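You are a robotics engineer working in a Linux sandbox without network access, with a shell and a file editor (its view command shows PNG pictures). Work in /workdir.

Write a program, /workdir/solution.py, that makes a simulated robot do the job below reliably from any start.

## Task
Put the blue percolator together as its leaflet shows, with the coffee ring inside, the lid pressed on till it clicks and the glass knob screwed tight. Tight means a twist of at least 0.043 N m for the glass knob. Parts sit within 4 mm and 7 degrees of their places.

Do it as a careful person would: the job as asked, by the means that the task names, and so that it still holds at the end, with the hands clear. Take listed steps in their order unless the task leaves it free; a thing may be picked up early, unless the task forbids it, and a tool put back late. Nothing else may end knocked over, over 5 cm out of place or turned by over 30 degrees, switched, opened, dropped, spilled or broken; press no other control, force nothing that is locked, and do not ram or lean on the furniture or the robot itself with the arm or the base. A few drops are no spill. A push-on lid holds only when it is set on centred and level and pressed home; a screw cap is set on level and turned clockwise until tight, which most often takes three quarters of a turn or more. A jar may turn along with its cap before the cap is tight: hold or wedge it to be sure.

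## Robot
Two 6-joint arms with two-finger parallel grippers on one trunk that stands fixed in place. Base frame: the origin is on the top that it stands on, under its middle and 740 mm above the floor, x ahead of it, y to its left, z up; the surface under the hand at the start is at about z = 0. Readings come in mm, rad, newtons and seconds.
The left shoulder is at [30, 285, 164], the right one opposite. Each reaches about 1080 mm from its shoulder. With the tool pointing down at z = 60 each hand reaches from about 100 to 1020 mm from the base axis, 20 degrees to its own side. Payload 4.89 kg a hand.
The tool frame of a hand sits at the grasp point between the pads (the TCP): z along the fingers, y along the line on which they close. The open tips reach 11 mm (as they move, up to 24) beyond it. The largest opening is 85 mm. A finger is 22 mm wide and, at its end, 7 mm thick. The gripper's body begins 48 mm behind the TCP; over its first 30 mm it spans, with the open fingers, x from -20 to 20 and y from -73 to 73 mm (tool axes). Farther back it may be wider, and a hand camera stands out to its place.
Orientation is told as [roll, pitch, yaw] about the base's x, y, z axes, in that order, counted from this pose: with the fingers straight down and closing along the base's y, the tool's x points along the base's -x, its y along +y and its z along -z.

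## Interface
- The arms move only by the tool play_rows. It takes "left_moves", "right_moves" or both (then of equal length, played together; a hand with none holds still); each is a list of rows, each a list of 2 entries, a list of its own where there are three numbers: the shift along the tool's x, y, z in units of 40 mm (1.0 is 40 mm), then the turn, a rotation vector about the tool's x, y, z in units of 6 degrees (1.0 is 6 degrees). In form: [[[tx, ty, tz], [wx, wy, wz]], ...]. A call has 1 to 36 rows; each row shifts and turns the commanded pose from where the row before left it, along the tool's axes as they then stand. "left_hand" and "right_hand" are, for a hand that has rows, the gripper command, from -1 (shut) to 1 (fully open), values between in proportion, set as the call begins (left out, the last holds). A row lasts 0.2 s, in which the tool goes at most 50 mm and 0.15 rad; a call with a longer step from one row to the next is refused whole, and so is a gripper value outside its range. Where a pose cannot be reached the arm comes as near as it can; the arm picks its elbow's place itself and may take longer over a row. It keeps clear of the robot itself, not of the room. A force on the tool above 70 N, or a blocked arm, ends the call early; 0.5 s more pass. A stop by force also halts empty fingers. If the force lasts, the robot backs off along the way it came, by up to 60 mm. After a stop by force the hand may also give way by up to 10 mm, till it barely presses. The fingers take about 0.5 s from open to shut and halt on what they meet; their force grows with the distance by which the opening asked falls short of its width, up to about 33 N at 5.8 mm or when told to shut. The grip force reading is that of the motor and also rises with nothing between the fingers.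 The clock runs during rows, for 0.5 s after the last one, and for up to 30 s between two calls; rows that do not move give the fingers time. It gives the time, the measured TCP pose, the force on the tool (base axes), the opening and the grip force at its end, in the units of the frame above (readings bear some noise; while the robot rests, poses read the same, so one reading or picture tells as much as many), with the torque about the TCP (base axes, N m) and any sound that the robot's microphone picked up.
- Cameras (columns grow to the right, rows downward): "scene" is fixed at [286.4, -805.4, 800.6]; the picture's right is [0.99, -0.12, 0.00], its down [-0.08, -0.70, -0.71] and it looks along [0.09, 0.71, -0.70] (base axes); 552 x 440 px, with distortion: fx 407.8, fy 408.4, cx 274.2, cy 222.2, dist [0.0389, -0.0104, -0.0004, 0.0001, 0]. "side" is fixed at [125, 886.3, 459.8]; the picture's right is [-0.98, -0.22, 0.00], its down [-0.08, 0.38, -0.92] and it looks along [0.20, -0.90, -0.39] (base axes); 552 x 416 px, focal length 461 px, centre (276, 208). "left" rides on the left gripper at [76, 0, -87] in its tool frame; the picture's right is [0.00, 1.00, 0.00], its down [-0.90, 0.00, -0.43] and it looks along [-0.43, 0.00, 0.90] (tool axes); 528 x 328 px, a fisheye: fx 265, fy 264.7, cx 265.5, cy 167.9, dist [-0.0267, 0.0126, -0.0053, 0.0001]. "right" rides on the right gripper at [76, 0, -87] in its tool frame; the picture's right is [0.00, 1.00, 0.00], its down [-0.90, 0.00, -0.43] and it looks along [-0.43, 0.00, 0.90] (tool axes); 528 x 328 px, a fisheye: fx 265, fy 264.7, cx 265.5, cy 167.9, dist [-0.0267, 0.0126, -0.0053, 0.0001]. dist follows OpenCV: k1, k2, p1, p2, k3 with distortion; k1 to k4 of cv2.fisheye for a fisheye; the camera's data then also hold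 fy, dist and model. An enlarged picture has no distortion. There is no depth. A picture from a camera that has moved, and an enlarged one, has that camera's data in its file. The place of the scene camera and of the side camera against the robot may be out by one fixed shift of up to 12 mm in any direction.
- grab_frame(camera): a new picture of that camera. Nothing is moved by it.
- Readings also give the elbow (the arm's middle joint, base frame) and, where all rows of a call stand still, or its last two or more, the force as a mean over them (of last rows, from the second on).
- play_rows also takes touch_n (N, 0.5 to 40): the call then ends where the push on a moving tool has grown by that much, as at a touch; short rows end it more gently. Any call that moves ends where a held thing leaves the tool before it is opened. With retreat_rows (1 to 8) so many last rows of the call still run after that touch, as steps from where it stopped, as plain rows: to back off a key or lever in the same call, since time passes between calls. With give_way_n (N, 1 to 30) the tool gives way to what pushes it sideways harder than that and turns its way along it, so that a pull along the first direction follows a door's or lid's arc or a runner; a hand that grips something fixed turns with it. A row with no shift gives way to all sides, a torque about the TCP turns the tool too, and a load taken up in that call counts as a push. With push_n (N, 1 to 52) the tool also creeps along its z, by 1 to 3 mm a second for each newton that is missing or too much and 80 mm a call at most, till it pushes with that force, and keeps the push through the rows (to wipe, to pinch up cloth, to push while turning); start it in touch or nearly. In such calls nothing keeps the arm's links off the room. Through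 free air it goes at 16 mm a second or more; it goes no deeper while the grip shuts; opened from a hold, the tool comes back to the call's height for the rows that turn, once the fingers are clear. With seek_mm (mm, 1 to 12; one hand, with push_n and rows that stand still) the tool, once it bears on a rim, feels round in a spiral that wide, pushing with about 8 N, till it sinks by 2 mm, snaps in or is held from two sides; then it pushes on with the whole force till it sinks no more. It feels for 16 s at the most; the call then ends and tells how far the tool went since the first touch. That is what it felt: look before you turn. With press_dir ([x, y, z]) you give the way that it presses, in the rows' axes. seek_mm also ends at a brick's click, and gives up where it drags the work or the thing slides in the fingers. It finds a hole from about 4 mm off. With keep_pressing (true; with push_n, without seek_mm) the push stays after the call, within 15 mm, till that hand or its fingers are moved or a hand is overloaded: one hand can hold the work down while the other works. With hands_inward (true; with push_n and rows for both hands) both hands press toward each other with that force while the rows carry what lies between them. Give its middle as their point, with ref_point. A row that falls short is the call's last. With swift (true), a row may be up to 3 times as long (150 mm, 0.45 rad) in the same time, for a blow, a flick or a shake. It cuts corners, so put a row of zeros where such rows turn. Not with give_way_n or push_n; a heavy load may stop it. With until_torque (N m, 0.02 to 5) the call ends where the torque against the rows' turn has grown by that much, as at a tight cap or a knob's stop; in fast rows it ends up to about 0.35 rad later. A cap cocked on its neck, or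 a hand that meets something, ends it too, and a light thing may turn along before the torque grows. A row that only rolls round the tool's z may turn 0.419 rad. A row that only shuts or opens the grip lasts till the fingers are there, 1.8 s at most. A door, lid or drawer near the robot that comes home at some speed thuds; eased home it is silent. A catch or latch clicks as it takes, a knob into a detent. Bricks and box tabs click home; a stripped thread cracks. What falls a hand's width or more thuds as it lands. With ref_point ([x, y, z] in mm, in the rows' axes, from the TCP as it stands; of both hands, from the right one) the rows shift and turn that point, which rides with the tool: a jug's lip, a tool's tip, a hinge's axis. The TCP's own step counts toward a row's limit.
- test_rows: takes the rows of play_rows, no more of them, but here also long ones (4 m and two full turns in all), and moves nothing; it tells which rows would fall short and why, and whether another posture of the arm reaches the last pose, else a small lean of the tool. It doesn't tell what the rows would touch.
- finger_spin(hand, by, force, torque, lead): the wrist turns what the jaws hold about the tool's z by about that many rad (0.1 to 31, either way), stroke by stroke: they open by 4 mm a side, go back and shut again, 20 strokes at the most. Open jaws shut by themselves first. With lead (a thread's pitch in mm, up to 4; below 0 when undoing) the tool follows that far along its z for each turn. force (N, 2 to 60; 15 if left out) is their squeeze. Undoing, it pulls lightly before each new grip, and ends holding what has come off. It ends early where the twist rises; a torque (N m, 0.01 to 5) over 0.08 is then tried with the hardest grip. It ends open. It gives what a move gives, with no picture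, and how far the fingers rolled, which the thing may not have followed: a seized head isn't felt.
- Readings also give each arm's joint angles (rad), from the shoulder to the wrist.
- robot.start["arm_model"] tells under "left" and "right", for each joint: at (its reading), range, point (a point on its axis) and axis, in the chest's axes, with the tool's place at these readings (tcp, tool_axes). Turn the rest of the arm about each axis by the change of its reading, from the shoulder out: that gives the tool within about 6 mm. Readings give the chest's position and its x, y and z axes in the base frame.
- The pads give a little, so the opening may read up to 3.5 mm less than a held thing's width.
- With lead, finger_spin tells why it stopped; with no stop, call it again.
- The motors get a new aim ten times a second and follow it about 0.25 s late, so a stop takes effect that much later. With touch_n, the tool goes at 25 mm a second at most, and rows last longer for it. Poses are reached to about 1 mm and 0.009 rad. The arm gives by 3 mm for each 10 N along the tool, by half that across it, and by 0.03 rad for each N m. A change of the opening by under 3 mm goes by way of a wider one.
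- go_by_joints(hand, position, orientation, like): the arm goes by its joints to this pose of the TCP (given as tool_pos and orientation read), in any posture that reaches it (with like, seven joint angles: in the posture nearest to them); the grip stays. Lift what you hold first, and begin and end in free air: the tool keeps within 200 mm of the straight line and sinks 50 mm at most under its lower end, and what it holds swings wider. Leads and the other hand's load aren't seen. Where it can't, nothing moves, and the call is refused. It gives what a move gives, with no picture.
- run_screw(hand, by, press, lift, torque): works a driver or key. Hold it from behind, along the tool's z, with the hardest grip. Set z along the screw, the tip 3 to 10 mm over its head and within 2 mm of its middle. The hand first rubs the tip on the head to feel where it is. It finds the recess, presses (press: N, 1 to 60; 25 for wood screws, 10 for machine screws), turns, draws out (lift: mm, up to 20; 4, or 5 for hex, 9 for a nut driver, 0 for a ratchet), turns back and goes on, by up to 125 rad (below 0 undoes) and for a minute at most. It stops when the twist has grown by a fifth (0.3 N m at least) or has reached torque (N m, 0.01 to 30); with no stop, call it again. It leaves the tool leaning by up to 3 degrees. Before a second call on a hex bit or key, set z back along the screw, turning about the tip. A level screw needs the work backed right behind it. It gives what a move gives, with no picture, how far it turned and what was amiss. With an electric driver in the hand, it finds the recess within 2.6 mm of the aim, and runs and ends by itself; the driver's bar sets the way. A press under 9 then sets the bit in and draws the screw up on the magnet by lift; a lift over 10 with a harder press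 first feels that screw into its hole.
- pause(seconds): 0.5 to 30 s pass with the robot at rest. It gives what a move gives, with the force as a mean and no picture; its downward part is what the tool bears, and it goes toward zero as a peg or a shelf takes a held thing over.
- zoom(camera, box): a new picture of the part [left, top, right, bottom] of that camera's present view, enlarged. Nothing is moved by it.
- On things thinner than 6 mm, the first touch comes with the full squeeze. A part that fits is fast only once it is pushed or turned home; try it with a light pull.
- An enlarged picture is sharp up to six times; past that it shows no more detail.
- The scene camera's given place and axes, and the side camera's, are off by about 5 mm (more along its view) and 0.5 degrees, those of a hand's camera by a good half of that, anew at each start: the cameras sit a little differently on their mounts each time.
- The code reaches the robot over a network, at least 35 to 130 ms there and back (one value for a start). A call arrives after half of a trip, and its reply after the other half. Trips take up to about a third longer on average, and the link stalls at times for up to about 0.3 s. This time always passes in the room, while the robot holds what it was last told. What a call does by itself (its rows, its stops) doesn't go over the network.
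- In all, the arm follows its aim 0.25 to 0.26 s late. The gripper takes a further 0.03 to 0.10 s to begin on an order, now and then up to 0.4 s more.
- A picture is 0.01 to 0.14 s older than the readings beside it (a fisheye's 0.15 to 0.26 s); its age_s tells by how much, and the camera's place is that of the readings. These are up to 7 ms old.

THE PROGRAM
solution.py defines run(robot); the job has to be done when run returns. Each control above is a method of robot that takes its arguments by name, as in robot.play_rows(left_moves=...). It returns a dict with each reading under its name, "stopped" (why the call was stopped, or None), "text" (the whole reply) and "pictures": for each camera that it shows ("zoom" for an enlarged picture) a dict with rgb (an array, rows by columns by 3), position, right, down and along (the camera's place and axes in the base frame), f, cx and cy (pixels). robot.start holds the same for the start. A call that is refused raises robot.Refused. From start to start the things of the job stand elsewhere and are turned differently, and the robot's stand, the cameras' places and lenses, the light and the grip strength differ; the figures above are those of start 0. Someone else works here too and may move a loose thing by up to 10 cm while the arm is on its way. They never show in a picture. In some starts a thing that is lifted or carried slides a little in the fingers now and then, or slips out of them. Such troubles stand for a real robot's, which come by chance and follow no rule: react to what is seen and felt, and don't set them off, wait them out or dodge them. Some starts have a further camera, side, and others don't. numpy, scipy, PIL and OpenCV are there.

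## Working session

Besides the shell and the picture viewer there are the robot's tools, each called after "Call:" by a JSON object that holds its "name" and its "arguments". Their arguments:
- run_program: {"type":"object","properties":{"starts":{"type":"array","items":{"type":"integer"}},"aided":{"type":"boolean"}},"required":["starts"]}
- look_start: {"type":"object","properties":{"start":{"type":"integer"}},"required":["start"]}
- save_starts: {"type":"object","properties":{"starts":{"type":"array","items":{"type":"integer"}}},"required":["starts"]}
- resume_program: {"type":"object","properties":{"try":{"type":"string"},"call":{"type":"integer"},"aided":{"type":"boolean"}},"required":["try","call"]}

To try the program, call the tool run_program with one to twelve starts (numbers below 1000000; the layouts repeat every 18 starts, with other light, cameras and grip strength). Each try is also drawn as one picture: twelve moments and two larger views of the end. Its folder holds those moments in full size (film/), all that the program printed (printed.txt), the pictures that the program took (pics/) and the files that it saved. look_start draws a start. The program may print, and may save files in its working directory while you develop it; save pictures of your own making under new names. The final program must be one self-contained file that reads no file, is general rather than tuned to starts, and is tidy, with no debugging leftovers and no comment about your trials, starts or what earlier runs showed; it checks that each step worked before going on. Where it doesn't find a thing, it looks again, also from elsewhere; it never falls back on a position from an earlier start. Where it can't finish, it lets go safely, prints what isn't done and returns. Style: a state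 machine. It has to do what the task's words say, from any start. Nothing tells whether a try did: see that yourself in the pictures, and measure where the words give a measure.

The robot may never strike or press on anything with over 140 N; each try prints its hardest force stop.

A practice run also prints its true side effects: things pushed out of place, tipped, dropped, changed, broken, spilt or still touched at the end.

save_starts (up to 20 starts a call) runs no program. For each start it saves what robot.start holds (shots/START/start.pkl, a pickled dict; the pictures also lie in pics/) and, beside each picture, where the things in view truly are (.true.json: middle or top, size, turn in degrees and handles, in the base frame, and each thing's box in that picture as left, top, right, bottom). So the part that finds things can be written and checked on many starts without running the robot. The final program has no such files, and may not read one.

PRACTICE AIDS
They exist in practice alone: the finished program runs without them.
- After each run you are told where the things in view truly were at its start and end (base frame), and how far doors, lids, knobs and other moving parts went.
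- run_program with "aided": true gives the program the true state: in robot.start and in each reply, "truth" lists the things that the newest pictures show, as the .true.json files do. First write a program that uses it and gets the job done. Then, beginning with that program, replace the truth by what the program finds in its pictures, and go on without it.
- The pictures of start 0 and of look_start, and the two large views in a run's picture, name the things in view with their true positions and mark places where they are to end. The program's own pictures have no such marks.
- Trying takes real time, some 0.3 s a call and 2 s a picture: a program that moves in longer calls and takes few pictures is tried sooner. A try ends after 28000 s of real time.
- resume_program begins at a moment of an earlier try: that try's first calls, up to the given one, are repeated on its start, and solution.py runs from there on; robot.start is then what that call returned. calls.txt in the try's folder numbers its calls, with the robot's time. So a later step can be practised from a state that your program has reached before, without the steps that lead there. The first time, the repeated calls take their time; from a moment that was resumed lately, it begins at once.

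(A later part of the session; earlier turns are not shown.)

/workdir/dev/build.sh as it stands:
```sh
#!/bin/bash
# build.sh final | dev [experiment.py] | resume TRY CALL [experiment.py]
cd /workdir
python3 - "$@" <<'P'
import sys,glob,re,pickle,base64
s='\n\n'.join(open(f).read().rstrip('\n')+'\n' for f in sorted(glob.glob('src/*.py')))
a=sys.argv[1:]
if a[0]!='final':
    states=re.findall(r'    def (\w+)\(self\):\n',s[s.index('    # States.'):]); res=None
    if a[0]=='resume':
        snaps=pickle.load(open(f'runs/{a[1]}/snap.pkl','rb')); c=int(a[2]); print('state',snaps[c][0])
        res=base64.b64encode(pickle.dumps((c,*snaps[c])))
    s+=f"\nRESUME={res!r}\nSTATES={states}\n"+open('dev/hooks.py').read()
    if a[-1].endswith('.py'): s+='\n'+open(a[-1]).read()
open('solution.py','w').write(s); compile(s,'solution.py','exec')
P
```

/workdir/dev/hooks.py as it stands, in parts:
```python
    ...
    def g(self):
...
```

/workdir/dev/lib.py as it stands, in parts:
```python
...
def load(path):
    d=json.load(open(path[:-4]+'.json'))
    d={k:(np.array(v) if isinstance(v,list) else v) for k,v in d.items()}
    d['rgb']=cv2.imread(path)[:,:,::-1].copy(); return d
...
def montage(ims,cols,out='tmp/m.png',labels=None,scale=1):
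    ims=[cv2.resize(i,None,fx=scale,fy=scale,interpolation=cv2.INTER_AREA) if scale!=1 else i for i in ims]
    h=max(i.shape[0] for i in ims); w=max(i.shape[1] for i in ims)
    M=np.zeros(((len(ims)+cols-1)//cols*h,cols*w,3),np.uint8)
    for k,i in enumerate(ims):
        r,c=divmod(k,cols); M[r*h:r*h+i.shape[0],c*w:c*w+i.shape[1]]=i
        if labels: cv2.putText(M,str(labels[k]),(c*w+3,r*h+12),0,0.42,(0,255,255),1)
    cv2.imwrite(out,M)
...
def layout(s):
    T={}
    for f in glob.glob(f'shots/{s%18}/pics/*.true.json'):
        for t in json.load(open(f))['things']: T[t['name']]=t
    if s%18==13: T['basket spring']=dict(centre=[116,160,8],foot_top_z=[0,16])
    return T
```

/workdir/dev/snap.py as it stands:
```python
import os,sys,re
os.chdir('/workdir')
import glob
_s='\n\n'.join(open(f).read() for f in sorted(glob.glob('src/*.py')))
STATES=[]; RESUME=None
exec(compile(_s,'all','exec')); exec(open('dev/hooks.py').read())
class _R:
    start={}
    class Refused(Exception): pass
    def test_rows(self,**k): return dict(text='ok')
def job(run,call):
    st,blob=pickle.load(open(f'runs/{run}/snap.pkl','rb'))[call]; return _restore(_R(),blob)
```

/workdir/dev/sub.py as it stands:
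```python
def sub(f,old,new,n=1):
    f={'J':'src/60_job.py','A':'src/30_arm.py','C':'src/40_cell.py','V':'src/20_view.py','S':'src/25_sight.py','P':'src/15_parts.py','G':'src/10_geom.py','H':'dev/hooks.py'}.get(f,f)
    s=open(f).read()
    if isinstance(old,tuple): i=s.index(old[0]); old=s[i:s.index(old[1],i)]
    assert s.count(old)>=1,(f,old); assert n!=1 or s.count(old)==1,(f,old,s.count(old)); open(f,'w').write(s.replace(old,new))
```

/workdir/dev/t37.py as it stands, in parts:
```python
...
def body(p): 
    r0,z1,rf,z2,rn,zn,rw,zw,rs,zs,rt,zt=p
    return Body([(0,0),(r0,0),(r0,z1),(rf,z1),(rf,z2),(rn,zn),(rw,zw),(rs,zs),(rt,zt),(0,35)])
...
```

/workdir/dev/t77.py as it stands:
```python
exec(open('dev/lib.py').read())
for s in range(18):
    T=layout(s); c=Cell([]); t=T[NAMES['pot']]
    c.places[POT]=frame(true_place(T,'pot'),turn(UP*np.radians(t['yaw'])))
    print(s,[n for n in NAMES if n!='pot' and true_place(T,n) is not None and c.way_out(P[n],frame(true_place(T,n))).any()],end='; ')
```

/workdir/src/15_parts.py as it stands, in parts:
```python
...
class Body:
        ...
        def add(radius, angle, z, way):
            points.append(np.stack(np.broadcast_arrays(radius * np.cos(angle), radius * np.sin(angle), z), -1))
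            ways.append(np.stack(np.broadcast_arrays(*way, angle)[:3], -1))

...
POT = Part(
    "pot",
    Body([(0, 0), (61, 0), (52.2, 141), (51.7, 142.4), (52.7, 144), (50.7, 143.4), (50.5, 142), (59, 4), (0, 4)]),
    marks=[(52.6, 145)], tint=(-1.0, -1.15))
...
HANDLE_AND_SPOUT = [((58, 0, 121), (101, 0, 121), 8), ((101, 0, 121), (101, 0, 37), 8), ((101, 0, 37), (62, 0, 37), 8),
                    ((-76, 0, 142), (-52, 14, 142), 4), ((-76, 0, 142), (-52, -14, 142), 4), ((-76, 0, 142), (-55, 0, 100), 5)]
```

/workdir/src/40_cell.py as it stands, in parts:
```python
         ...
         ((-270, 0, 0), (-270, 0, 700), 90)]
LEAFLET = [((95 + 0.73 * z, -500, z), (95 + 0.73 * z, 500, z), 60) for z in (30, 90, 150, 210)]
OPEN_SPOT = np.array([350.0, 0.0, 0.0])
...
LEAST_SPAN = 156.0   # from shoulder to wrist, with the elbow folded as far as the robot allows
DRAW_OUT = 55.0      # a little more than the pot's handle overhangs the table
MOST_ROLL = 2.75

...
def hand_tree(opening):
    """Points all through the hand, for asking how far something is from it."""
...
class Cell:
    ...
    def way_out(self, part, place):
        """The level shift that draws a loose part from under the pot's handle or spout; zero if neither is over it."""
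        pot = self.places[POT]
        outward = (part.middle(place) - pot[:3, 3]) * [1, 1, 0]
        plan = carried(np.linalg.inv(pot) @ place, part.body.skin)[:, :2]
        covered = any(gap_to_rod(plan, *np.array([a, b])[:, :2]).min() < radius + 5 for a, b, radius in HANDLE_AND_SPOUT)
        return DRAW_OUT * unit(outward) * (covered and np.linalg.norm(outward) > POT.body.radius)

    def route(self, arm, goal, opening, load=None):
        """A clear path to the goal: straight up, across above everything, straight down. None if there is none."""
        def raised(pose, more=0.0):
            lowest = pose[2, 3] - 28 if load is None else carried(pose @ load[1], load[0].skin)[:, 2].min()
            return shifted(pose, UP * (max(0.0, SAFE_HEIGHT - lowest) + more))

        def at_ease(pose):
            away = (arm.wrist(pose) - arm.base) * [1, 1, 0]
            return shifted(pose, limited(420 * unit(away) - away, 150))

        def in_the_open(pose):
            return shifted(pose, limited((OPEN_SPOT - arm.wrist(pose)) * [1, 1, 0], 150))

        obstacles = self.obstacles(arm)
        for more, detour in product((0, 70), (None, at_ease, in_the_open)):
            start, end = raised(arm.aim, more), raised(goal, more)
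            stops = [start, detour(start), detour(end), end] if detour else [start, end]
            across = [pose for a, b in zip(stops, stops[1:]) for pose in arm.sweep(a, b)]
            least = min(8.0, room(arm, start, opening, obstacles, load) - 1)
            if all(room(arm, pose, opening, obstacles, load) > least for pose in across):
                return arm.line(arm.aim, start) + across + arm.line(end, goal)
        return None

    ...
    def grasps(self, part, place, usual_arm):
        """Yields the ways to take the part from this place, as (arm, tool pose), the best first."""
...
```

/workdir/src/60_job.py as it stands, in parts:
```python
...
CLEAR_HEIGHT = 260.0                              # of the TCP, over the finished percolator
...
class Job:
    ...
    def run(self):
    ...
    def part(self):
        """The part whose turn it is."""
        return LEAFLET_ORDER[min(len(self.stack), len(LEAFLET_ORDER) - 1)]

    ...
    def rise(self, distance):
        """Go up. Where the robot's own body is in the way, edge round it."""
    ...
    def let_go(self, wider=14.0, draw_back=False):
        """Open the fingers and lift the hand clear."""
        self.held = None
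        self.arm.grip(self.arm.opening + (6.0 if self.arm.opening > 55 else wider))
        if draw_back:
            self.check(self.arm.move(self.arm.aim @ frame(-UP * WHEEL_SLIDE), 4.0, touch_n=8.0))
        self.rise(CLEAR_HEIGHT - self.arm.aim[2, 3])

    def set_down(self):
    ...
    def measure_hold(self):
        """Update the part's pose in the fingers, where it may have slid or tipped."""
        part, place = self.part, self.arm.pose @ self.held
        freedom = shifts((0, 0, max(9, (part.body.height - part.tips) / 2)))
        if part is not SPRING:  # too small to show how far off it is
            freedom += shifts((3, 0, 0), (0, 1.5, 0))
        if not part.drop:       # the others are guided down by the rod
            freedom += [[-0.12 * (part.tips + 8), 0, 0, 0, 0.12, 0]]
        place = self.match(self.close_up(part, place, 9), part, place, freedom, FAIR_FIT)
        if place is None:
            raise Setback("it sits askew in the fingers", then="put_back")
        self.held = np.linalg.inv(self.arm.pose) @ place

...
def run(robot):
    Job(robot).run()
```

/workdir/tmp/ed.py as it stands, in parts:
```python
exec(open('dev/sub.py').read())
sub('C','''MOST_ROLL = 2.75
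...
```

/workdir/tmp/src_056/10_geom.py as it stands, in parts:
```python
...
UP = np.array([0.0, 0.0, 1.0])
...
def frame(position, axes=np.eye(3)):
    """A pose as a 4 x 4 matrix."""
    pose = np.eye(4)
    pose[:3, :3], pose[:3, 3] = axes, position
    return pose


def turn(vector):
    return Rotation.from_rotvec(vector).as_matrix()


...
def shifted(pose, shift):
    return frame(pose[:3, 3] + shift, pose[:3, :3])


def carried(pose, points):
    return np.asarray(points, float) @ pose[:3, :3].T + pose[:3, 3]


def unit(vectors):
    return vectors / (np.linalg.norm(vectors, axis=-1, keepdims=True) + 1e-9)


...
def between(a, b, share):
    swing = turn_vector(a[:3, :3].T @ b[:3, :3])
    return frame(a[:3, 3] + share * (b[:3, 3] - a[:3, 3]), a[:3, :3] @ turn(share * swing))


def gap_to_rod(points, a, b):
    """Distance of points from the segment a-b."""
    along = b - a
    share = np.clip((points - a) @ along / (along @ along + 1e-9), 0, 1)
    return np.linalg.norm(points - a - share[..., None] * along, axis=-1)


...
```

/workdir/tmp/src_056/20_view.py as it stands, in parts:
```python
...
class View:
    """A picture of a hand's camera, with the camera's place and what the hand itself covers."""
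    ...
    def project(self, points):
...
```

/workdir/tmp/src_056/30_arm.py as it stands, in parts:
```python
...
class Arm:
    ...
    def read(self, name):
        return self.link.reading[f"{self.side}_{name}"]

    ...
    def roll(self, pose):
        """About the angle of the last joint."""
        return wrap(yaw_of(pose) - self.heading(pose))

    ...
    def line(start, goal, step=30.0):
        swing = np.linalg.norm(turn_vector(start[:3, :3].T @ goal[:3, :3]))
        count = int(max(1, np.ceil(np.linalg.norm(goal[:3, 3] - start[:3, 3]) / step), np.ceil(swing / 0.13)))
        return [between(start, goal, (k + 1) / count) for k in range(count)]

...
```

```bash
cd /workdir && cat > dev/t80.py <<'E'
exec(open('dev/lib.py').read())
ims=[]
for s,cam in ((1,'scene'),(0,'side'),(0,'scene')):
    p=load(f'shots/{s}/pics/000_{cam}.png'); v=View(p); L=layout(s)['percolator leaflet']
    F=frame([*L['centre'][:2],0],turn(UP*np.radians(L['yaw']+90)))
    im=cv2.resize(np.ascontiguousarray(p['rgb'][:,:,::-1]),None,fx=2,fy=2,interpolation=cv2.INTER_CUBIC)
    allp=[]
    for x,z,col in ((-96,0,(0,0,255)),(96,0,(255,0,255)),(0,265,(0,255,0)),(48,265,(255,255,0)),(96,265,(255,0,0))):
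        a,b=(2*v.project(carried(F,[[x,-210,z],[x,210,z]]))).astype(int); cv2.line(im,tuple(a),tuple(b),col,1); allp+=[a,b]
    lo=np.maximum(np.min(allp,0)-30,0); hi=np.max(allp,0)+30
    ims.append(im[lo[1]:hi[1],lo[0]:hi[0]])
montage(ims,3)
E
python dev/t80.py
```

```text
(no output)
```

View /workdir/tmp/m.png

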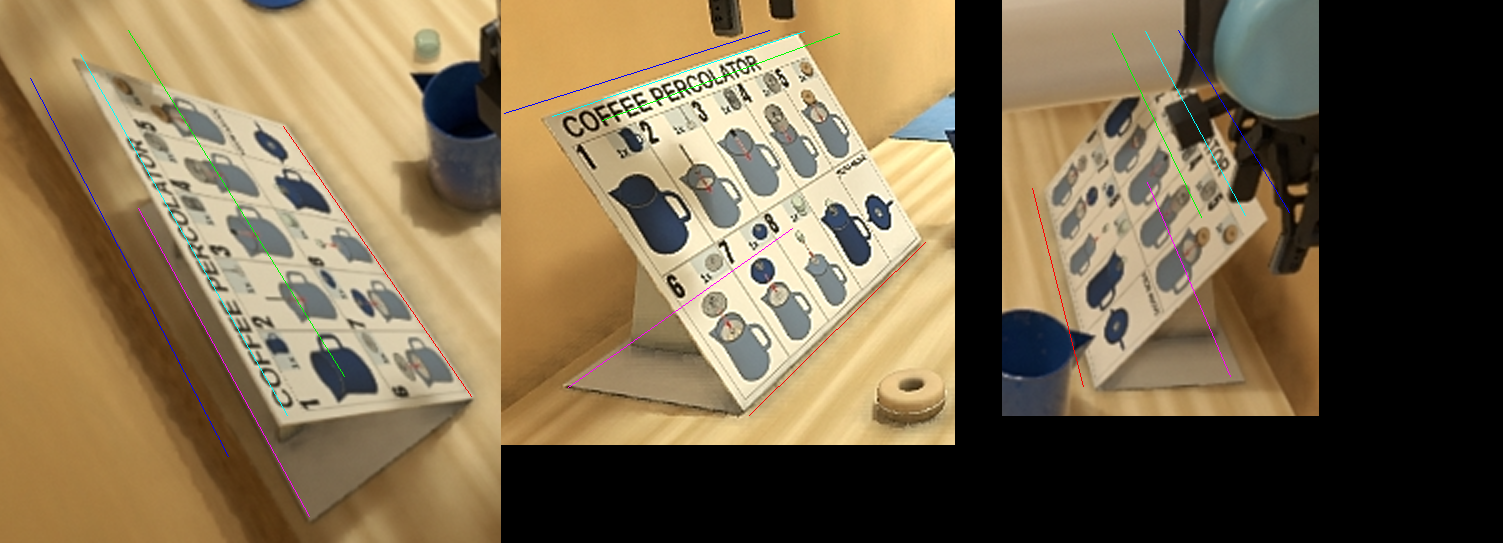

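```bash
cd /workdir && python - <<'E'
exec(open('dev/sub.py').read())
sub('C','LEAFLET = [((95 + 0.73 * z, -500, z), (95 + 0.73 * z, 500, z), 60) for z in (30, 90, 150, 210)]',
        'LEAFLET = [((100 + 0.4 * z, -500, z), (100 + 0.4 * z, 500, z), 60) for z in (30, 85, 140, 195, 250)]')
sub('C','''DRAW_OUT = 55.0      # a little more than the pot's handle overhangs the table
''','')
sub('C',('        plan = carried(np.linalg.inv(pot) @ place','    def route('),'''        for distance in range(0, 70, 10) if np.linalg.norm(outward) > POT.body.radius else [0]:
            plan = carried(np.linalg.inv(pot) @ shifted(place, distance * unit(outward)), part.body.skin)[:, :2]
            if all(gap_to_rod(plan, *np.array(ends)[:, :2]).min() > radius + 7 for *ends, radius in HANDLE_AND_SPOUT):
                break
        return distance * unit(outward)

''')
sub('J','''        self.rise(CLEAR_HEIGHT - self.arm.aim[2, 3])
''','''        self.rise(max(CLEAR_HEIGHT - self.arm.aim[2, 3], 40))
''')
sub('J','''        if not part.drop:       # the others are guided down by the rod
''','''        if not part.drop:       # a tilt doesn't matter for what slides down alone
''')
E
python dev/t77.py; cat > dev/t81.py <<'E'
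exec(open('dev/snap.py').read())
import json
from multiprocessing import Pool
print=builtins.print
NEW=list(LEAFLET); OLD=[((95 + 0.73 * z, -500, z), (95 + 0.73 * z, 500, z), 60) for z in (30, 90, 150, 210)]
def real(s):
    for f in glob.glob(f'shots/{s%18}/pics/*.true.json'):
        for t in json.load(open(f))['things']:
            if 'percolator leaflet'==t['name']:
                F=frame([*t['centre'][:2],0],turn(UP*np.radians(t['yaw']+90)))
                return carried(F,[(-96+0.577*z,y,z) for z in np.linspace(0,265,24) for y in np.linspace(-210,210,36)])
def f(run):
    s=int(run.split('start')[1]); S=pickle.load(open(f'runs/{run}/snap.pkl','rb')); pts=real(s); out=[]; seen=set()
    for c in S:
        j=job(run,c)
        if S[c][0]=='find' and j.part not in seen:
            seen.add(j.part); g=[]
            for L in (OLD,NEW):
                LEAFLET[:]=L; x=next(j.cell.grasps(j.part,j.places[j.part],j.arm),None)
                g.append(x and (x[0].side,round(np.degrees(np.arcsin(x[1][2,0]))),round(float(x[0].roll(x[1])),1)))
            if g[0]!=g[1]: out.append((j.part.name,*g))
    worst=(999,)
    for c,st,side,op,path,text in pickle.load(open(f'runs/{run}/tests.pkl','rb')):
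        if 'fall short' in text: continue
        for a,b in zip(path,path[1:]):
            for sh in (0,.33,.66):
                p=between(a,b,sh); d=hand_tree(84).query(carried(np.linalg.inv(p),pts),distance_upper_bound=99)[0].min()
                worst=min(worst,(round(min(d,99)),c,st,side))
    return run,s%18,worst,out
runs={}
for d in sorted(glob.glob('runs/0[45][0-7]_*/tests.pkl')):
    r=d.split('/')[1]
    if r[:3] in('051','054','055','057'): runs[int(r.split('start')[1])%18]=r
with Pool(2) as p:
    for o in p.imap(f,runs.values()): print(o)
E
time OMP_NUM_THREADS=1 python dev/t81.py
```

```text
0 []; 1 []; 2 []; 3 []; 4 []; 5 []; 6 []; 7 []; 8 []; 9 []; 10 []; 11 []; 12 []; 13 []; 14 []; 15 []; 16 []; 17 []; ('055_start112', 4, (99, 1, 'survey', 'right'), [])
('055_start138', 12, (94, 75, 'choose', 'left'), [])
('055_start117', 9, (52, 115, 'choose', 'left'), [])
('057_start124', 16, (46, 292, 'choose', 'left'), [])
('057_start126', 0, (35, 196, 'choose', 'left'), [])
('057_start127', 1, (58, 199, 'calibrate', 'right'), [])
('057_start132', 6, (96, 123, 'choose', 'left'), [])
real	0m10.700s
user	0m18.833s
sys	0m0.111s
```

```bash
cd /workdir && dev/build.sh final && cp solution.py tmp/final_060.py && rm -rf tmp/src_060 && cp -r src tmp/src_060 && awk 'length>130' solution.py; diff tmp/final_056.py solution.py
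```

```text
211c211
<     lean: float = 30.0    # degrees that the hand may lean
---
>     lean: float = 30.0    # degrees that the hand may lean to put it in
243a244,247
>     def too_steep(self, tool, place):
>         """Whether a hand that takes the standing part so leans too far to put it in."""
>         return not tumbled(place) and slant(tool, place) > np.radians(self.lean + 8)
> 
763c767
< LEAFLET = [((95 + 0.73 * z, -500, z), (95 + 0.73 * z, 500, z), 60) for z in (30, 90, 150, 210)]
---
> LEAFLET = [((100 + 0.4 * z, -500, z), (100 + 0.4 * z, 500, z), 60) for z in (30, 85, 140, 195, 250)]
844a849,858
>     def way_out(self, part, place):
>         """The level shift that draws a loose part from under the pot's handle or spout; zero if neither is over it."""
>         pot = self.places[POT]
>         outward = (part.middle(place) - pot[:3, 3]) * [1, 1, 0]
>         for distance in range(0, 70, 10) if np.linalg.norm(outward) > POT.body.radius else [0]:
>             plan = carried(np.linalg.inv(pot) @ shifted(place, distance * unit(outward)), part.body.skin)[:, :2]
>             if all(gap_to_rod(plan, *np.array(ends)[:, :2]).min() > radius + 7 for *ends, radius in HANDLE_AND_SPOUT):
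>                 break
>         return distance * unit(outward)
> 
883c897,898
<         leans = [lean for lean in (0, 10, 20, 30, 40, 50, -10, -20) if lean <= part.lean]
---
>         walled_in = part is BASKET or place[2, 3] > 2
>         leans = [lean for lean in (0, 10, 20, 30, 40, 50, 60, -10, -20) if lean <= part.lean or not walled_in]
886a902
>         in_and_out = np.unique([np.zeros(3), self.way_out(part, place)], axis=0)
890,891c906,908
<             cost = (120 * slant(pose, place) + 8 * (lean < 0) + 3 * abs(arm.roll(pose)) + 5 * (arm is not usual_arm)
<                     + 6 * (not arm.calibrated) + max(0, stretch - 600) / 10 + max(0, 230 - stretch) / 3)
---
>             cost = (120 * slant(pose, place) + 8 * (lean < 0) + 40 * part.too_steep(pose, place)
>                     + 5 * (arm is not usual_arm) + 6 * (not arm.calibrated)
>                     + 3 * abs(arm.roll(pose)) + max(0, stretch - 600) / 10 + max(0, 230 - stretch) / 3)
900,901c917,918
<             for rise in (0, 50, 100, 150, 210):
<                 gap = gap if gap < 7 else min(gap, room(arm, shifted(pose, UP * rise), opening, obstacles[arm]))
---
>             for out, rise in product(in_and_out, (0, 50, 100, 150, 210)):
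>                 gap = gap if gap < 7 else min(gap, room(arm, shifted(pose, out + UP * rise), opening, obstacles[arm]))
905,907c922,927
<     def can_stand_up(self, part, place):
<         """Whether a hand can take the lying part from so near its top that it can stand it on its foot."""
<         return any(slant(pose, place) < tilt_of(place) - 0.6 for _, pose in self.grasps(part, place, None))
---
>     def is_handy(self, part, place):
>         """Whether a hand can take the part from here so as to put it in or, if it lies, to stand it on its foot."""
>         if self.way_out(part, place).any():
>             return False
>         return any(slant(pose, place) < tilt_of(place) - 0.6 if tumbled(place) else not part.too_steep(pose, place)
>                    for _, pose in self.grasps(part, place, None))
1088c1108
<         self.rise(CLEAR_HEIGHT - self.arm.aim[2, 3])
---
>         self.rise(max(CLEAR_HEIGHT - self.arm.aim[2, 3], 40))
1116a1137
>         standing = ((spot, WHEEL_TILT * self.endwise) for spot in spots if cell.is_handy(part, frame(spot)))
1118c1139
<         for spot, tilt in [(spot, WHEEL_TILT * self.endwise) for spot in spots] + lying:
---
>         for spot, tilt in chain(standing, lying):
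1122c1143
<                         and (not tumbled(place) or cell.can_stand_up(part, place))
---
>                         and (not tumbled(place) or cell.is_handy(part, place))
1218,1219c1239,1240
<         if part is STEM:        # long enough for a slight tilt to matter
<             freedom += [[-0.03 * part.tips, 0, 0, 0, 0.03, 0]]
---
>         if not part.drop:       # a tilt doesn't matter for what slides down alone
>             freedom += [[-0.12 * (part.tips + 8), 0, 0, 0, 0.12, 0]]
1409,1410c1430,1431
<         held = np.linalg.inv(arm.pose) @ place
<         self.held, self.fit_to_go = held if self.endwise else part.pinched(held), on_table and not tumbled(place)
---
>         held, steep = np.linalg.inv(arm.pose) @ place, on_table and part.too_steep(self.pickup, place)
>         self.held, self.fit_to_go = held if self.endwise else part.pinched(held), on_table and not (tumbled(place) or steep)
1412a1434,1436
>         outward = self.cell.way_out(part, place)
>         if outward.any():
>             self.check(arm.move(shifted(arm.aim, outward + UP * 2), 5.0, touch_n=8.0))
1413a1438,1439
>         if steep:
>             raise Setback("it could only be taken from the side", then="put_back")
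```

Call:
{"name": "run_program", "arguments": {"starts": [139,140,141,142,143,144,145,146,147,148,149,150]}}

```text
start 139: the program ran to its end; ended at 557 s after 367 calls; force stops 0; side effects: none; picture: runs/060_start139/film.png
truly, at the start (base frame, mm): enamel percolator pot middle [420.0, 25.0, 73.0], turned -92.0 degrees; pump stem middle [121.0, -3.0, 80.0], turned 112.0 degrees; basket spring middle [116.0, 160.0, 8.0], turned -39.0 degrees; coffee basket middle [364.0, 232.0, 23.0], turned 43.0 degrees; coffee filter ring middle [251.0, 372.0, 13.0], turned 132.0 degrees; spreader plate middle [258.0, -11.0, 9.0], turned 74.0 degrees; percolator lid middle [398.0, -273.0, 18.0], turned -116.0 degrees; glass knob middle [198.0, -191.0, 18.0], turned 167.0 degrees; percolator leaflet middle [599.0, 25.0, 133.0], turned -90.0 degrees
truly, at the end (base frame, mm): enamel percolator pot middle [419.0, 27.0, 73.0], turned -96.0 degrees; pump stem middle [420.0, 41.0, 84.0], turned 138.0 degrees; coffee basket middle [420.0, 40.0, 107.0], turned 16.0 degrees; coffee filter ring middle [421.0, 40.0, 101.0], turned 66.0 degrees; spreader plate middle [421.0, 41.0, 139.0], turned 80.0 degrees; percolator lid middle [420.0, 41.0, 155.0], turned -90.0 degrees; glass knob middle [420.0, 41.0, 184.0], turned 179.0 degrees; percolator leaflet middle [599.0, 25.0, 133.0], turned -90.0 degrees; red knob middle [305.0, 810.0, 14.0], turned -40.0 degrees; burner cap middle [390.0, 810.0, 8.0], turned -90.0 degrees; small grate middle [390.0, 940.0, 21.0], turned -88.0 degrees; red knob middle [220.0, 810.0, 14.0], turned -155.0 degrees; small grate middle [220.0, 940.0, 21.0], turned -92.0 degrees
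spreader plate, insert: it stopped 31 mm from its seat

start 140: the program ran to its end; ended at 548 s after 331 calls; force stops 0; side effects: none; picture: runs/060_start140/film.png
truly, at the start (base frame, mm): enamel percolator pot middle [155.0, -7.0, 73.0], turned -67.0 degrees; pump stem middle [416.0, 167.0, 80.0], turned -172.0 degrees; basket spring middle [250.0, 199.0, 8.0], turned 163.0 degrees; coffee basket middle [94.0, 204.0, 23.0], turned 112.0 degrees; coffee filter ring middle [508.0, 337.0, 13.0], turned -36.0 degrees; spreader plate middle [424.0, -72.0, 9.0], turned -118.0 degrees; percolator lid middle [298.0, -235.0, 18.0], turned -171.0 degrees; glass knob middle [173.0, -236.0, 18.0], turned 153.0 degrees; percolator leaflet middle [653.0, -85.0, 133.0], turned -90.0 degrees
truly, at the end (base frame, mm): enamel percolator pot middle [155.0, -8.0, 73.0], turned -71.0 degrees; pump stem middle [150.0, 5.0, 84.0], turned 141.0 degrees; basket spring middle [151.0, 5.0, 77.0], turned 99.0 degrees; coffee basket middle [150.0, 5.0, 107.0], turned 93.0 degrees; coffee filter ring middle [151.0, 5.0, 101.0], turned -103.0 degrees; spreader plate middle [150.0, 5.0, 139.0], turned -131.0 degrees; percolator lid middle [150.0, 5.0, 155.0], turned -130.0 degrees; glass knob middle [150.0, 5.0, 184.0], turned -179.0 degrees; small grate middle [440.0, 840.0, 21.0], turned -88.0 degrees; small grate middle [270.0, 840.0, 21.0], turned -92.0 degrees; red knob middle [355.0, 710.0, 14.0], turned -40.0 degrees; red knob middle [270.0, 710.0, 14.0], turned -155.0 degrees; burner cap middle [440.0, 710.0, 8.0], turned -90.0 degrees

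start 141: the program ran to its end; ended at 553 s after 345 calls; force stops 0; side effects: none; picture: runs/060_start141/film.png
truly, at the start (base frame, mm): enamel percolator pot middle [313.0, -24.0, 73.0], turned -58.0 degrees; pump stem middle [135.0, 133.0, 80.0], turned 0.0 degrees; basket spring middle [283.0, 339.0, 8.0], turned -62.0 degrees; coffee basket middle [264.0, 241.0, 23.0], turned 41.0 degrees; coffee filter ring middle [390.0, 288.0, 13.0], turned -54.0 degrees; spreader plate middle [115.0, -127.0, 9.0], turned 27.0 degrees; percolator lid middle [206.0, -369.0, 18.0], turned -178.0 degrees; glass knob middle [313.0, -287.0, 18.0], turned 27.0 degrees; percolator leaflet middle [577.0, 49.0, 133.0], turned -90.0 degrees
truly, at the end (base frame, mm): enamel percolator pot middle [315.0, -25.0, 73.0], turned -62.0 degrees; pump stem middle [308.0, -12.0, 84.0], turned -1.0 degrees; basket spring middle [308.0, -13.0, 77.0], turned -116.0 degrees; coffee basket middle [309.0, -13.0, 107.0], turned 6.0 degrees; coffee filter ring middle [309.0, -13.0, 101.0], turned -96.0 degrees; spreader plate middle [308.0, -13.0, 139.0], turned 53.0 degrees; percolator lid middle [308.0, -13.0, 155.0], turned -108.0 degrees; glass knob middle [308.0, -13.0, 184.0], turned 68.0 degrees; percolator leaflet middle [577.0, 49.0, 133.0], turned -90.0 degrees; red knob middle [305.0, 810.0, 14.0], turned -40.0 degrees; burner cap middle [390.0, 810.0, 8.0], turned -90.0 degrees; small grate middle [390.0, 940.0, 21.0], turned -88.0 degrees; red knob middle [220.0, 810.0, 14.0], turned -155.0 degrees; small grate middle [220.0, 940.0, 21.0], turned -92.0 degrees

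start 142: the program ran to its end; ended at 557 s after 343 calls; force stops 0; side effects: none; picture: runs/060_start142/film.png
truly, at the start (base frame, mm): enamel percolator pot middle [168.0, 20.0, 73.0], turned 179.0 degrees; pump stem middle [432.0, -15.0, 80.0], turned 17.0 degrees; basket spring middle [256.0, 343.0, 8.0], turned -116.0 degrees; coffee basket middle [468.0, 266.0, 23.0], turned 71.0 degrees; coffee filter ring middle [321.0, -29.0, 13.0], turned -17.0 degrees; spreader plate middle [261.0, -447.0, 9.0], turned 101.0 degrees; percolator lid middle [404.0, -210.0, 18.0], turned -96.0 degrees; glass knob middle [196.0, -214.0, 18.0], turned 165.0 degrees; percolator leaflet middle [599.0, -25.0, 133.0], turned -90.0 degrees
truly, at the end (base frame, mm): enamel percolator pot middle [166.0, 20.0, 73.0], turned 175.0 degrees; pump stem middle [180.0, 19.0, 84.0], turned -2.0 degrees; coffee basket middle [180.0, 19.0, 107.0], turned 21.0 degrees; coffee filter ring middle [180.0, 18.0, 101.0], turned -7.0 degrees; spreader plate middle [179.0, 19.0, 139.0], turned -157.0 degrees; percolator lid middle [180.0, 19.0, 155.0], turned -55.0 degrees; glass knob middle [180.0, 19.0, 184.0], turned 177.0 degrees; short log middle [258.0, -850.0, 10.0], turned -91.0 degrees; short log middle [202.0, -850.0, 10.0], turned -89.0 degrees; long log middle [258.0, -1000.0, 10.0], turned -91.0 degrees

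start 143: the program ran to its end; ended at 562 s after 349 calls; force stops 0; side effects: none; picture: runs/060_start143/film.png
truly, at the start (base frame, mm): enamel percolator pot middle [281.0, 29.0, 73.0], turned 84.0 degrees; pump stem middle [122.0, 61.0, 80.0], turned -63.0 degrees; basket spring middle [248.0, 207.0, 8.0], turned -19.0 degrees; coffee basket middle [229.0, 365.0, 23.0], turned -71.0 degrees; coffee filter ring middle [342.0, 186.0, 13.0], turned 88.0 degrees; spreader plate middle [159.0, -265.0, 9.0], turned 65.0 degrees; percolator lid middle [326.0, -240.0, 18.0], turned 67.0 degrees; glass knob middle [157.0, -58.0, 18.0], turned -152.0 degrees; percolator leaflet middle [579.0, 88.0, 133.0], turned -92.0 degrees
truly, at the end (base frame, mm): enamel percolator pot middle [277.0, 31.0, 73.0], turned 77.0 degrees; pump stem middle [273.0, 16.0, 84.0], turned -58.0 degrees; basket spring middle [272.0, 16.0, 77.0], turned -61.0 degrees; coffee basket middle [273.0, 16.0, 107.0], turned -133.0 degrees; coffee filter ring middle [273.0, 16.0, 101.0], turned 35.0 degrees; spreader plate middle [273.0, 16.0, 139.0], turned 89.0 degrees; percolator lid middle [273.0, 18.0, 155.0], turned 101.0 degrees; glass knob middle [273.0, 18.0, 184.0], turned -151.0 degrees; red knob middle [305.0, 810.0, 14.0], turned -40.0 degrees; percolator leaflet middle [579.0, 88.0, 133.0], turned -92.0 degrees; burner cap middle [390.0, 810.0, 8.0], turned -90.0 degrees; small grate middle [390.0, 940.0, 21.0], turned -88.0 degrees; red knob middle [220.0, 810.0, 14.0], turned -155.0 degrees; small grate middle [220.0, 940.0, 21.0], turned -92.0 degrees

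start 144: the program ran to its end; ended at 536 s after 344 calls; force stops 0; side effects: none; picture: runs/060_start144/film.png
truly, at the start (base frame, mm): enamel percolator pot middle [411.0, -202.0, 73.0], turned -178.0 degrees; pump stem middle [212.0, 64.0, 80.0], turned 154.0 degrees; basket spring middle [320.0, 429.0, 8.0], turned 142.0 degrees; coffee basket middle [353.0, -59.0, 23.0], turned -22.0 degrees; coffee filter ring middle [403.0, 212.0, 13.0], turned -110.0 degrees; spreader plate middle [216.0, -85.0, 9.0], turned 114.0 degrees; percolator lid middle [353.0, -435.0, 18.0], turned -64.0 degrees; glass knob middle [117.0, -252.0, 18.0], turned -83.0 degrees; percolator leaflet middle [633.0, 45.0, 133.0], turned -92.0 degrees
truly, at the end (base frame, mm): enamel percolator pot middle [415.0, -202.0, 73.0], turned 178.0 degrees; pump stem middle [428.0, -204.0, 84.0], turned -165.0 degrees; basket spring middle [428.0, -205.0, 77.0], turned 125.0 degrees; coffee basket middle [428.0, -204.0, 107.0], turned 20.0 degrees; coffee filter ring middle [428.0, -203.0, 101.0], turned -100.0 degrees; spreader plate middle [429.0, -203.0, 139.0], turned 172.0 degrees; percolator lid middle [429.0, -203.0, 155.0], turned -23.0 degrees; glass knob middle [429.0, -203.0, 184.0], turned -55.0 degrees; short log middle [308.0, -850.0, 10.0], turned -91.0 degrees; percolator leaflet middle [633.0, 45.0, 133.0], turned -92.0 degrees; short log middle [252.0, -850.0, 10.0], turned -89.0 degrees; short log middle [196.0, -850.0, 10.0], turned -92.0 degrees; long log middle [308.0, -1000.0, 10.0], turned -91.0 degrees; long log middle [252.0, -1000.0, 10.0], turned -89.0 degrees

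start 145: the program ran to its end; ended at 697 s after 443 calls; force stops 0; side effects: none; picture: runs/060_start145/film.png
truly, at the start (base frame, mm): enamel percolator pot middle [376.0, 129.0, 73.0], turned 113.0 degrees; pump stem middle [250.0, 395.0, 80.0], turned -64.0 degrees; basket spring middle [188.0, 131.0, 8.0], turned 122.0 degrees; coffee basket middle [493.0, 464.0, 23.0], turned 51.0 degrees; coffee filter ring middle [147.0, 244.0, 13.0], turned 51.0 degrees; spreader plate middle [143.0, -244.0, 9.0], turned -98.0 degrees; percolator lid middle [414.0, -300.0, 18.0], turned -23.0 degrees; glass knob middle [325.0, -66.0, 18.0], turned 165.0 degrees; percolator leaflet middle [640.0, 120.0, 133.0], turned -93.0 degrees
truly, at the end (base frame, mm): enamel percolator pot middle [377.0, 126.0, 73.0], turned 115.0 degrees; pump stem middle [383.0, 113.0, 84.0], turned -122.0 degrees; basket spring middle [383.0, 113.0, 77.0], turned 119.0 degrees; coffee basket middle [383.0, 113.0, 107.0], turned -17.0 degrees; coffee filter ring middle [382.0, 112.0, 101.0], turned 26.0 degrees; spreader plate middle [382.0, 113.0, 139.0], turned -51.0 degrees; percolator lid middle [383.0, 113.0, 155.0], turned 25.0 degrees; glass knob middle [383.0, 113.0, 184.0], turned 178.0 degrees; percolator leaflet middle [640.0, 120.0, 133.0], turned -93.0 degrees; red knob middle [355.0, 860.0, 14.0], turned -40.0 degrees; red knob middle [270.0, 860.0, 14.0], turned -155.0 degrees; burner cap middle [440.0, 860.0, 8.0], turned -90.0 degrees; small grate middle [440.0, 990.0, 21.0], turned -88.0 degrees; small grate middle [270.0, 990.0, 21.0], turned -92.0 degrees
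basket, grasp: it slipped out of the fingers
basket, carry: it slipped out of the fingers

start 146: the program ran to its end; ended at 524 s after 339 calls; force stops 0; side effects: none; picture: runs/060_start146/film.png
truly, at the start (base frame, mm): enamel percolator pot middle [271.0, -50.0, 73.0], turned 162.0 degrees; pump stem middle [247.0, 361.0, 80.0], turned -48.0 degrees; basket spring middle [201.0, 181.0, 8.0], turned -125.0 degrees; coffee basket middle [387.0, 326.0, 23.0], turned 77.0 degrees; coffee filter ring middle [382.0, 151.0, 13.0], turned 12.0 degrees; spreader plate middle [228.0, -311.0, 9.0], turned 111.0 degrees; percolator lid middle [323.0, -491.0, 18.0], turned 167.0 degrees; glass knob middle [431.0, -86.0, 18.0], turned -20.0 degrees; percolator leaflet middle [630.0, 30.0, 133.0], turned -94.0 degrees
truly, at the end (base frame, mm): enamel percolator pot middle [272.0, -50.0, 73.0], turned 158.0 degrees; pump stem middle [285.0, -55.0, 84.0], turned -111.0 degrees; basket spring middle [285.0, -54.0, 77.0], turned -171.0 degrees; coffee basket middle [285.0, -55.0, 107.0], turned 13.0 degrees; coffee filter ring middle [284.0, -56.0, 101.0], turned -8.0 degrees; spreader plate middle [285.0, -55.0, 139.0], turned 152.0 degrees; percolator lid middle [285.0, -55.0, 155.0], turned -107.0 degrees; glass knob middle [285.0, -55.0, 184.0], turned -8.0 degrees; small grate middle [440.0, 890.0, 21.0], turned -88.0 degrees; small grate middle [270.0, 890.0, 21.0], turned -92.0 degrees; red knob middle [355.0, 760.0, 14.0], turned -40.0 degrees; burner cap middle [440.0, 760.0, 8.0], turned -90.0 degrees; red knob middle [270.0, 760.0, 14.0], turned -155.0 degrees; percolator leaflet middle [630.0, 30.0, 133.0], turned -94.0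 degrees

start 147: the program ran to its end; ended at 525 s after 337 calls; force stops 0; side effects: none; picture: runs/060_start147/film.png
truly, at the start (base frame, mm): enamel percolator pot middle [257.0, -40.0, 73.0], turned -88.0 degrees; pump stem middle [474.0, 356.0, 80.0], turned -22.0 degrees; basket spring middle [244.0, 89.0, 8.0], turned -62.0 degrees; coffee basket middle [422.0, 170.0, 23.0], turned -31.0 degrees; coffee filter ring middle [72.0, 216.0, 13.0], turned 100.0 degrees; spreader plate middle [410.0, -277.0, 9.0], turned -107.0 degrees; percolator lid middle [194.0, -249.0, 18.0], turned -90.0 degrees; glass knob middle [360.0, -134.0, 18.0], turned -79.0 degrees; percolator leaflet middle [640.0, -18.0, 133.0], turned -89.0 degrees
truly, at the end (base frame, mm): enamel percolator pot middle [260.0, -40.0, 73.0], turned -93.0 degrees; pump stem middle [260.0, -26.0, 84.0], turned -86.0 degrees; coffee basket middle [261.0, -27.0, 107.0], turned -71.0 degrees; coffee filter ring middle [261.0, -27.0, 101.0], turned 79.0 degrees; spreader plate middle [260.0, -26.0, 139.0], turned -69.0 degrees; percolator lid middle [260.0, -25.0, 155.0], turned -64.0 degrees; glass knob middle [260.0, -25.0, 184.0], turned -68.0 degrees; small grate middle [440.0, 890.0, 21.0], turned -88.0 degrees; small grate middle [270.0, 890.0, 21.0], turned -92.0 degrees; percolator leaflet middle [640.0, -18.0, 133.0], turned -89.0 degrees
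basket, approach: it isn't where it was

start 148: the program ran to its end; ended at 532 s after 333 calls; force stops 0; side effects: none; picture: runs/060_start148/film.png
truly, at the start (base frame, mm): enamel percolator pot middle [169.0, -66.0, 73.0], turned -13.0 degrees; pump stem middle [224.0, 128.0, 80.0], turned -48.0 degrees; basket spring middle [394.0, 254.0, 8.0], turned -121.0 degrees; coffee basket middle [252.0, 303.0, 23.0], turned 28.0 degrees; coffee filter ring middle [343.0, 80.0, 13.0], turned -128.0 degrees; spreader plate middle [199.0, -273.0, 9.0], turned -6.0 degrees; percolator lid middle [336.0, -298.0, 18.0], turned -79.0 degrees; glass knob middle [320.0, -107.0, 18.0], turned 57.0 degrees; percolator leaflet middle [599.0, -25.0, 133.0], turned -90.0 degrees
truly, at the end (base frame, mm): enamel percolator pot middle [169.0, -67.0, 73.0], turned -17.0 degrees; pump stem middle [155.0, -63.0, 84.0], turned -69.0 degrees; basket spring middle [156.0, -63.0, 77.0], turned -139.0 degrees; coffee basket middle [156.0, -63.0, 107.0], turned -38.0 degrees; coffee filter ring middle [157.0, -63.0, 101.0], turned -166.0 degrees; spreader plate middle [156.0, -63.0, 139.0], turned 35.0 degrees; percolator lid middle [156.0, -62.0, 155.0], turned -23.0 degrees; glass knob middle [156.0, -62.0, 184.0], turned 83.0 degrees; small grate middle [390.0, 890.0, 21.0], turned -88.0 degrees; red knob middle [305.0, 760.0, 14.0], turned -40.0 degrees; burner cap middle [390.0, 760.0, 8.0], turned -90.0 degrees; small grate middle [220.0, 890.0, 21.0], turned -92.0 degrees; red knob middle [220.0, 760.0, 14.0], turned -155.0 degrees

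start 149: the program ran to its end; ended at 518 s after 332 calls; force stops 0; side effects: none; picture: runs/060_start149/film.png
truly, at the start (base frame, mm): enamel percolator pot middle [300.0, -12.0, 73.0], turned -94.0 degrees; pump stem middle [131.0, 80.0, 80.0], turned 89.0 degrees; basket spring middle [159.0, -14.0, 8.0], turned 40.0 degrees; coffee basket middle [422.0, 217.0, 23.0], turned -43.0 degrees; coffee filter ring middle [231.0, 250.0, 13.0], turned -44.0 degrees; spreader plate middle [435.0, 0.0, 9.0], turned 97.0 degrees; percolator lid middle [340.0, -202.0, 18.0], turned 114.0 degrees; glass knob middle [158.0, -145.0, 18.0], turned -158.0 degrees; percolator leaflet middle [599.0, 25.0, 133.0], turned -90.0 degrees
truly, at the end (base frame, mm): enamel percolator pot middle [298.0, -13.0, 73.0], turned -97.0 degrees; pump stem middle [299.0, 1.0, 84.0], turned 101.0 degrees; basket spring middle [298.0, 2.0, 77.0], turned 41.0 degrees; coffee basket middle [298.0, 1.0, 107.0], turned -113.0 degrees; coffee filter ring middle [298.0, 2.0, 101.0], turned -107.0 degrees; spreader plate middle [299.0, 1.0, 139.0], turned 83.0 degrees; percolator lid middle [300.0, 0.0, 155.0], turned 126.0 degrees; glass knob middle [300.0, 0.0, 184.0], turned -131.0 degrees; percolator leaflet middle [599.0, 25.0, 133.0], turned -90.0 degrees; short log middle [258.0, -800.0, 10.0], turned -91.0 degrees; short log middle [202.0, -800.0, 10.0], turned -89.0 degrees; long log middle [258.0, -950.0, 10.0], turned -91.0 degrees; long log middle [202.0, -950.0, 10.0], turned -89.0 degrees; short log middle [146.0, -800.0, 10.0], turned -92.0 degrees
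basket, approach: it isn't where it was

start 150: the program ran to its end; ended at 560 s after 350 calls; force stops 0; side effects: none; picture: runs/060_start150/film.png
truly, at the start (base frame, mm): enamel percolator pot middle [200.0, -130.0, 73.0], turned 6.0 degrees; pump stem middle [323.0, 170.0, 80.0], turned -87.0 degrees; basket spring middle [195.0, 199.0, 8.0], turned 25.0 degrees; coffee basket middle [450.0, 130.0, 23.0], turned -162.0 degrees; coffee filter ring middle [356.0, 279.0, 13.0], turned -170.0 degrees; spreader plate middle [179.0, 98.0, 9.0], turned 65.0 degrees; percolator lid middle [455.0, -248.0, 18.0], turned -53.0 degrees; glass knob middle [325.0, 38.0, 18.0], turned -65.0 degrees; percolator leaflet middle [649.0, 75.0, 133.0], turned -90.0 degrees
truly, at the end (base frame, mm): enamel percolator pot middle [200.0, -139.0, 73.0], turned 4.0 degrees; pump stem middle [185.0, -141.0, 84.0], turned -135.0 degrees; coffee basket middle [185.0, -141.0, 107.0], turned 156.0 degrees; coffee filter ring middle [186.0, -140.0, 101.0], turned 148.0 degrees; spreader plate middle [186.0, -141.0, 139.0], turned 49.0 degrees; percolator lid middle [187.0, -141.0, 155.0], turned -19.0 degrees; glass knob middle [187.0, -141.0, 184.0], turned -82.0 degrees; red knob middle [355.0, 860.0, 14.0], turned -40.0 degrees; red knob middle [270.0, 860.0, 14.0], turned -155.0 degrees; burner cap middle [440.0, 860.0, 8.0], turned -90.0 degrees; small grate middle [440.0, 990.0, 21.0], turned -88.0 degrees; small grate middle [270.0, 990.0, 21.0], turned -92.0 degrees
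```

```bash
cd /workdir && cmp solution.py tmp/final_060.py && echo same && wc solution.py && ls runs | tail -14 && ls runs/060_start145
```

```text
same
 1602  9947 80392 solution.py
059_start134
059_start135
060_start139
060_start140
060_start141
060_start142
060_start143
060_start144
060_start145
060_start146
060_start147
060_start148
060_start149
060_start150
calls.txt
film
film.png
pics
printed.txt
solution.py
```

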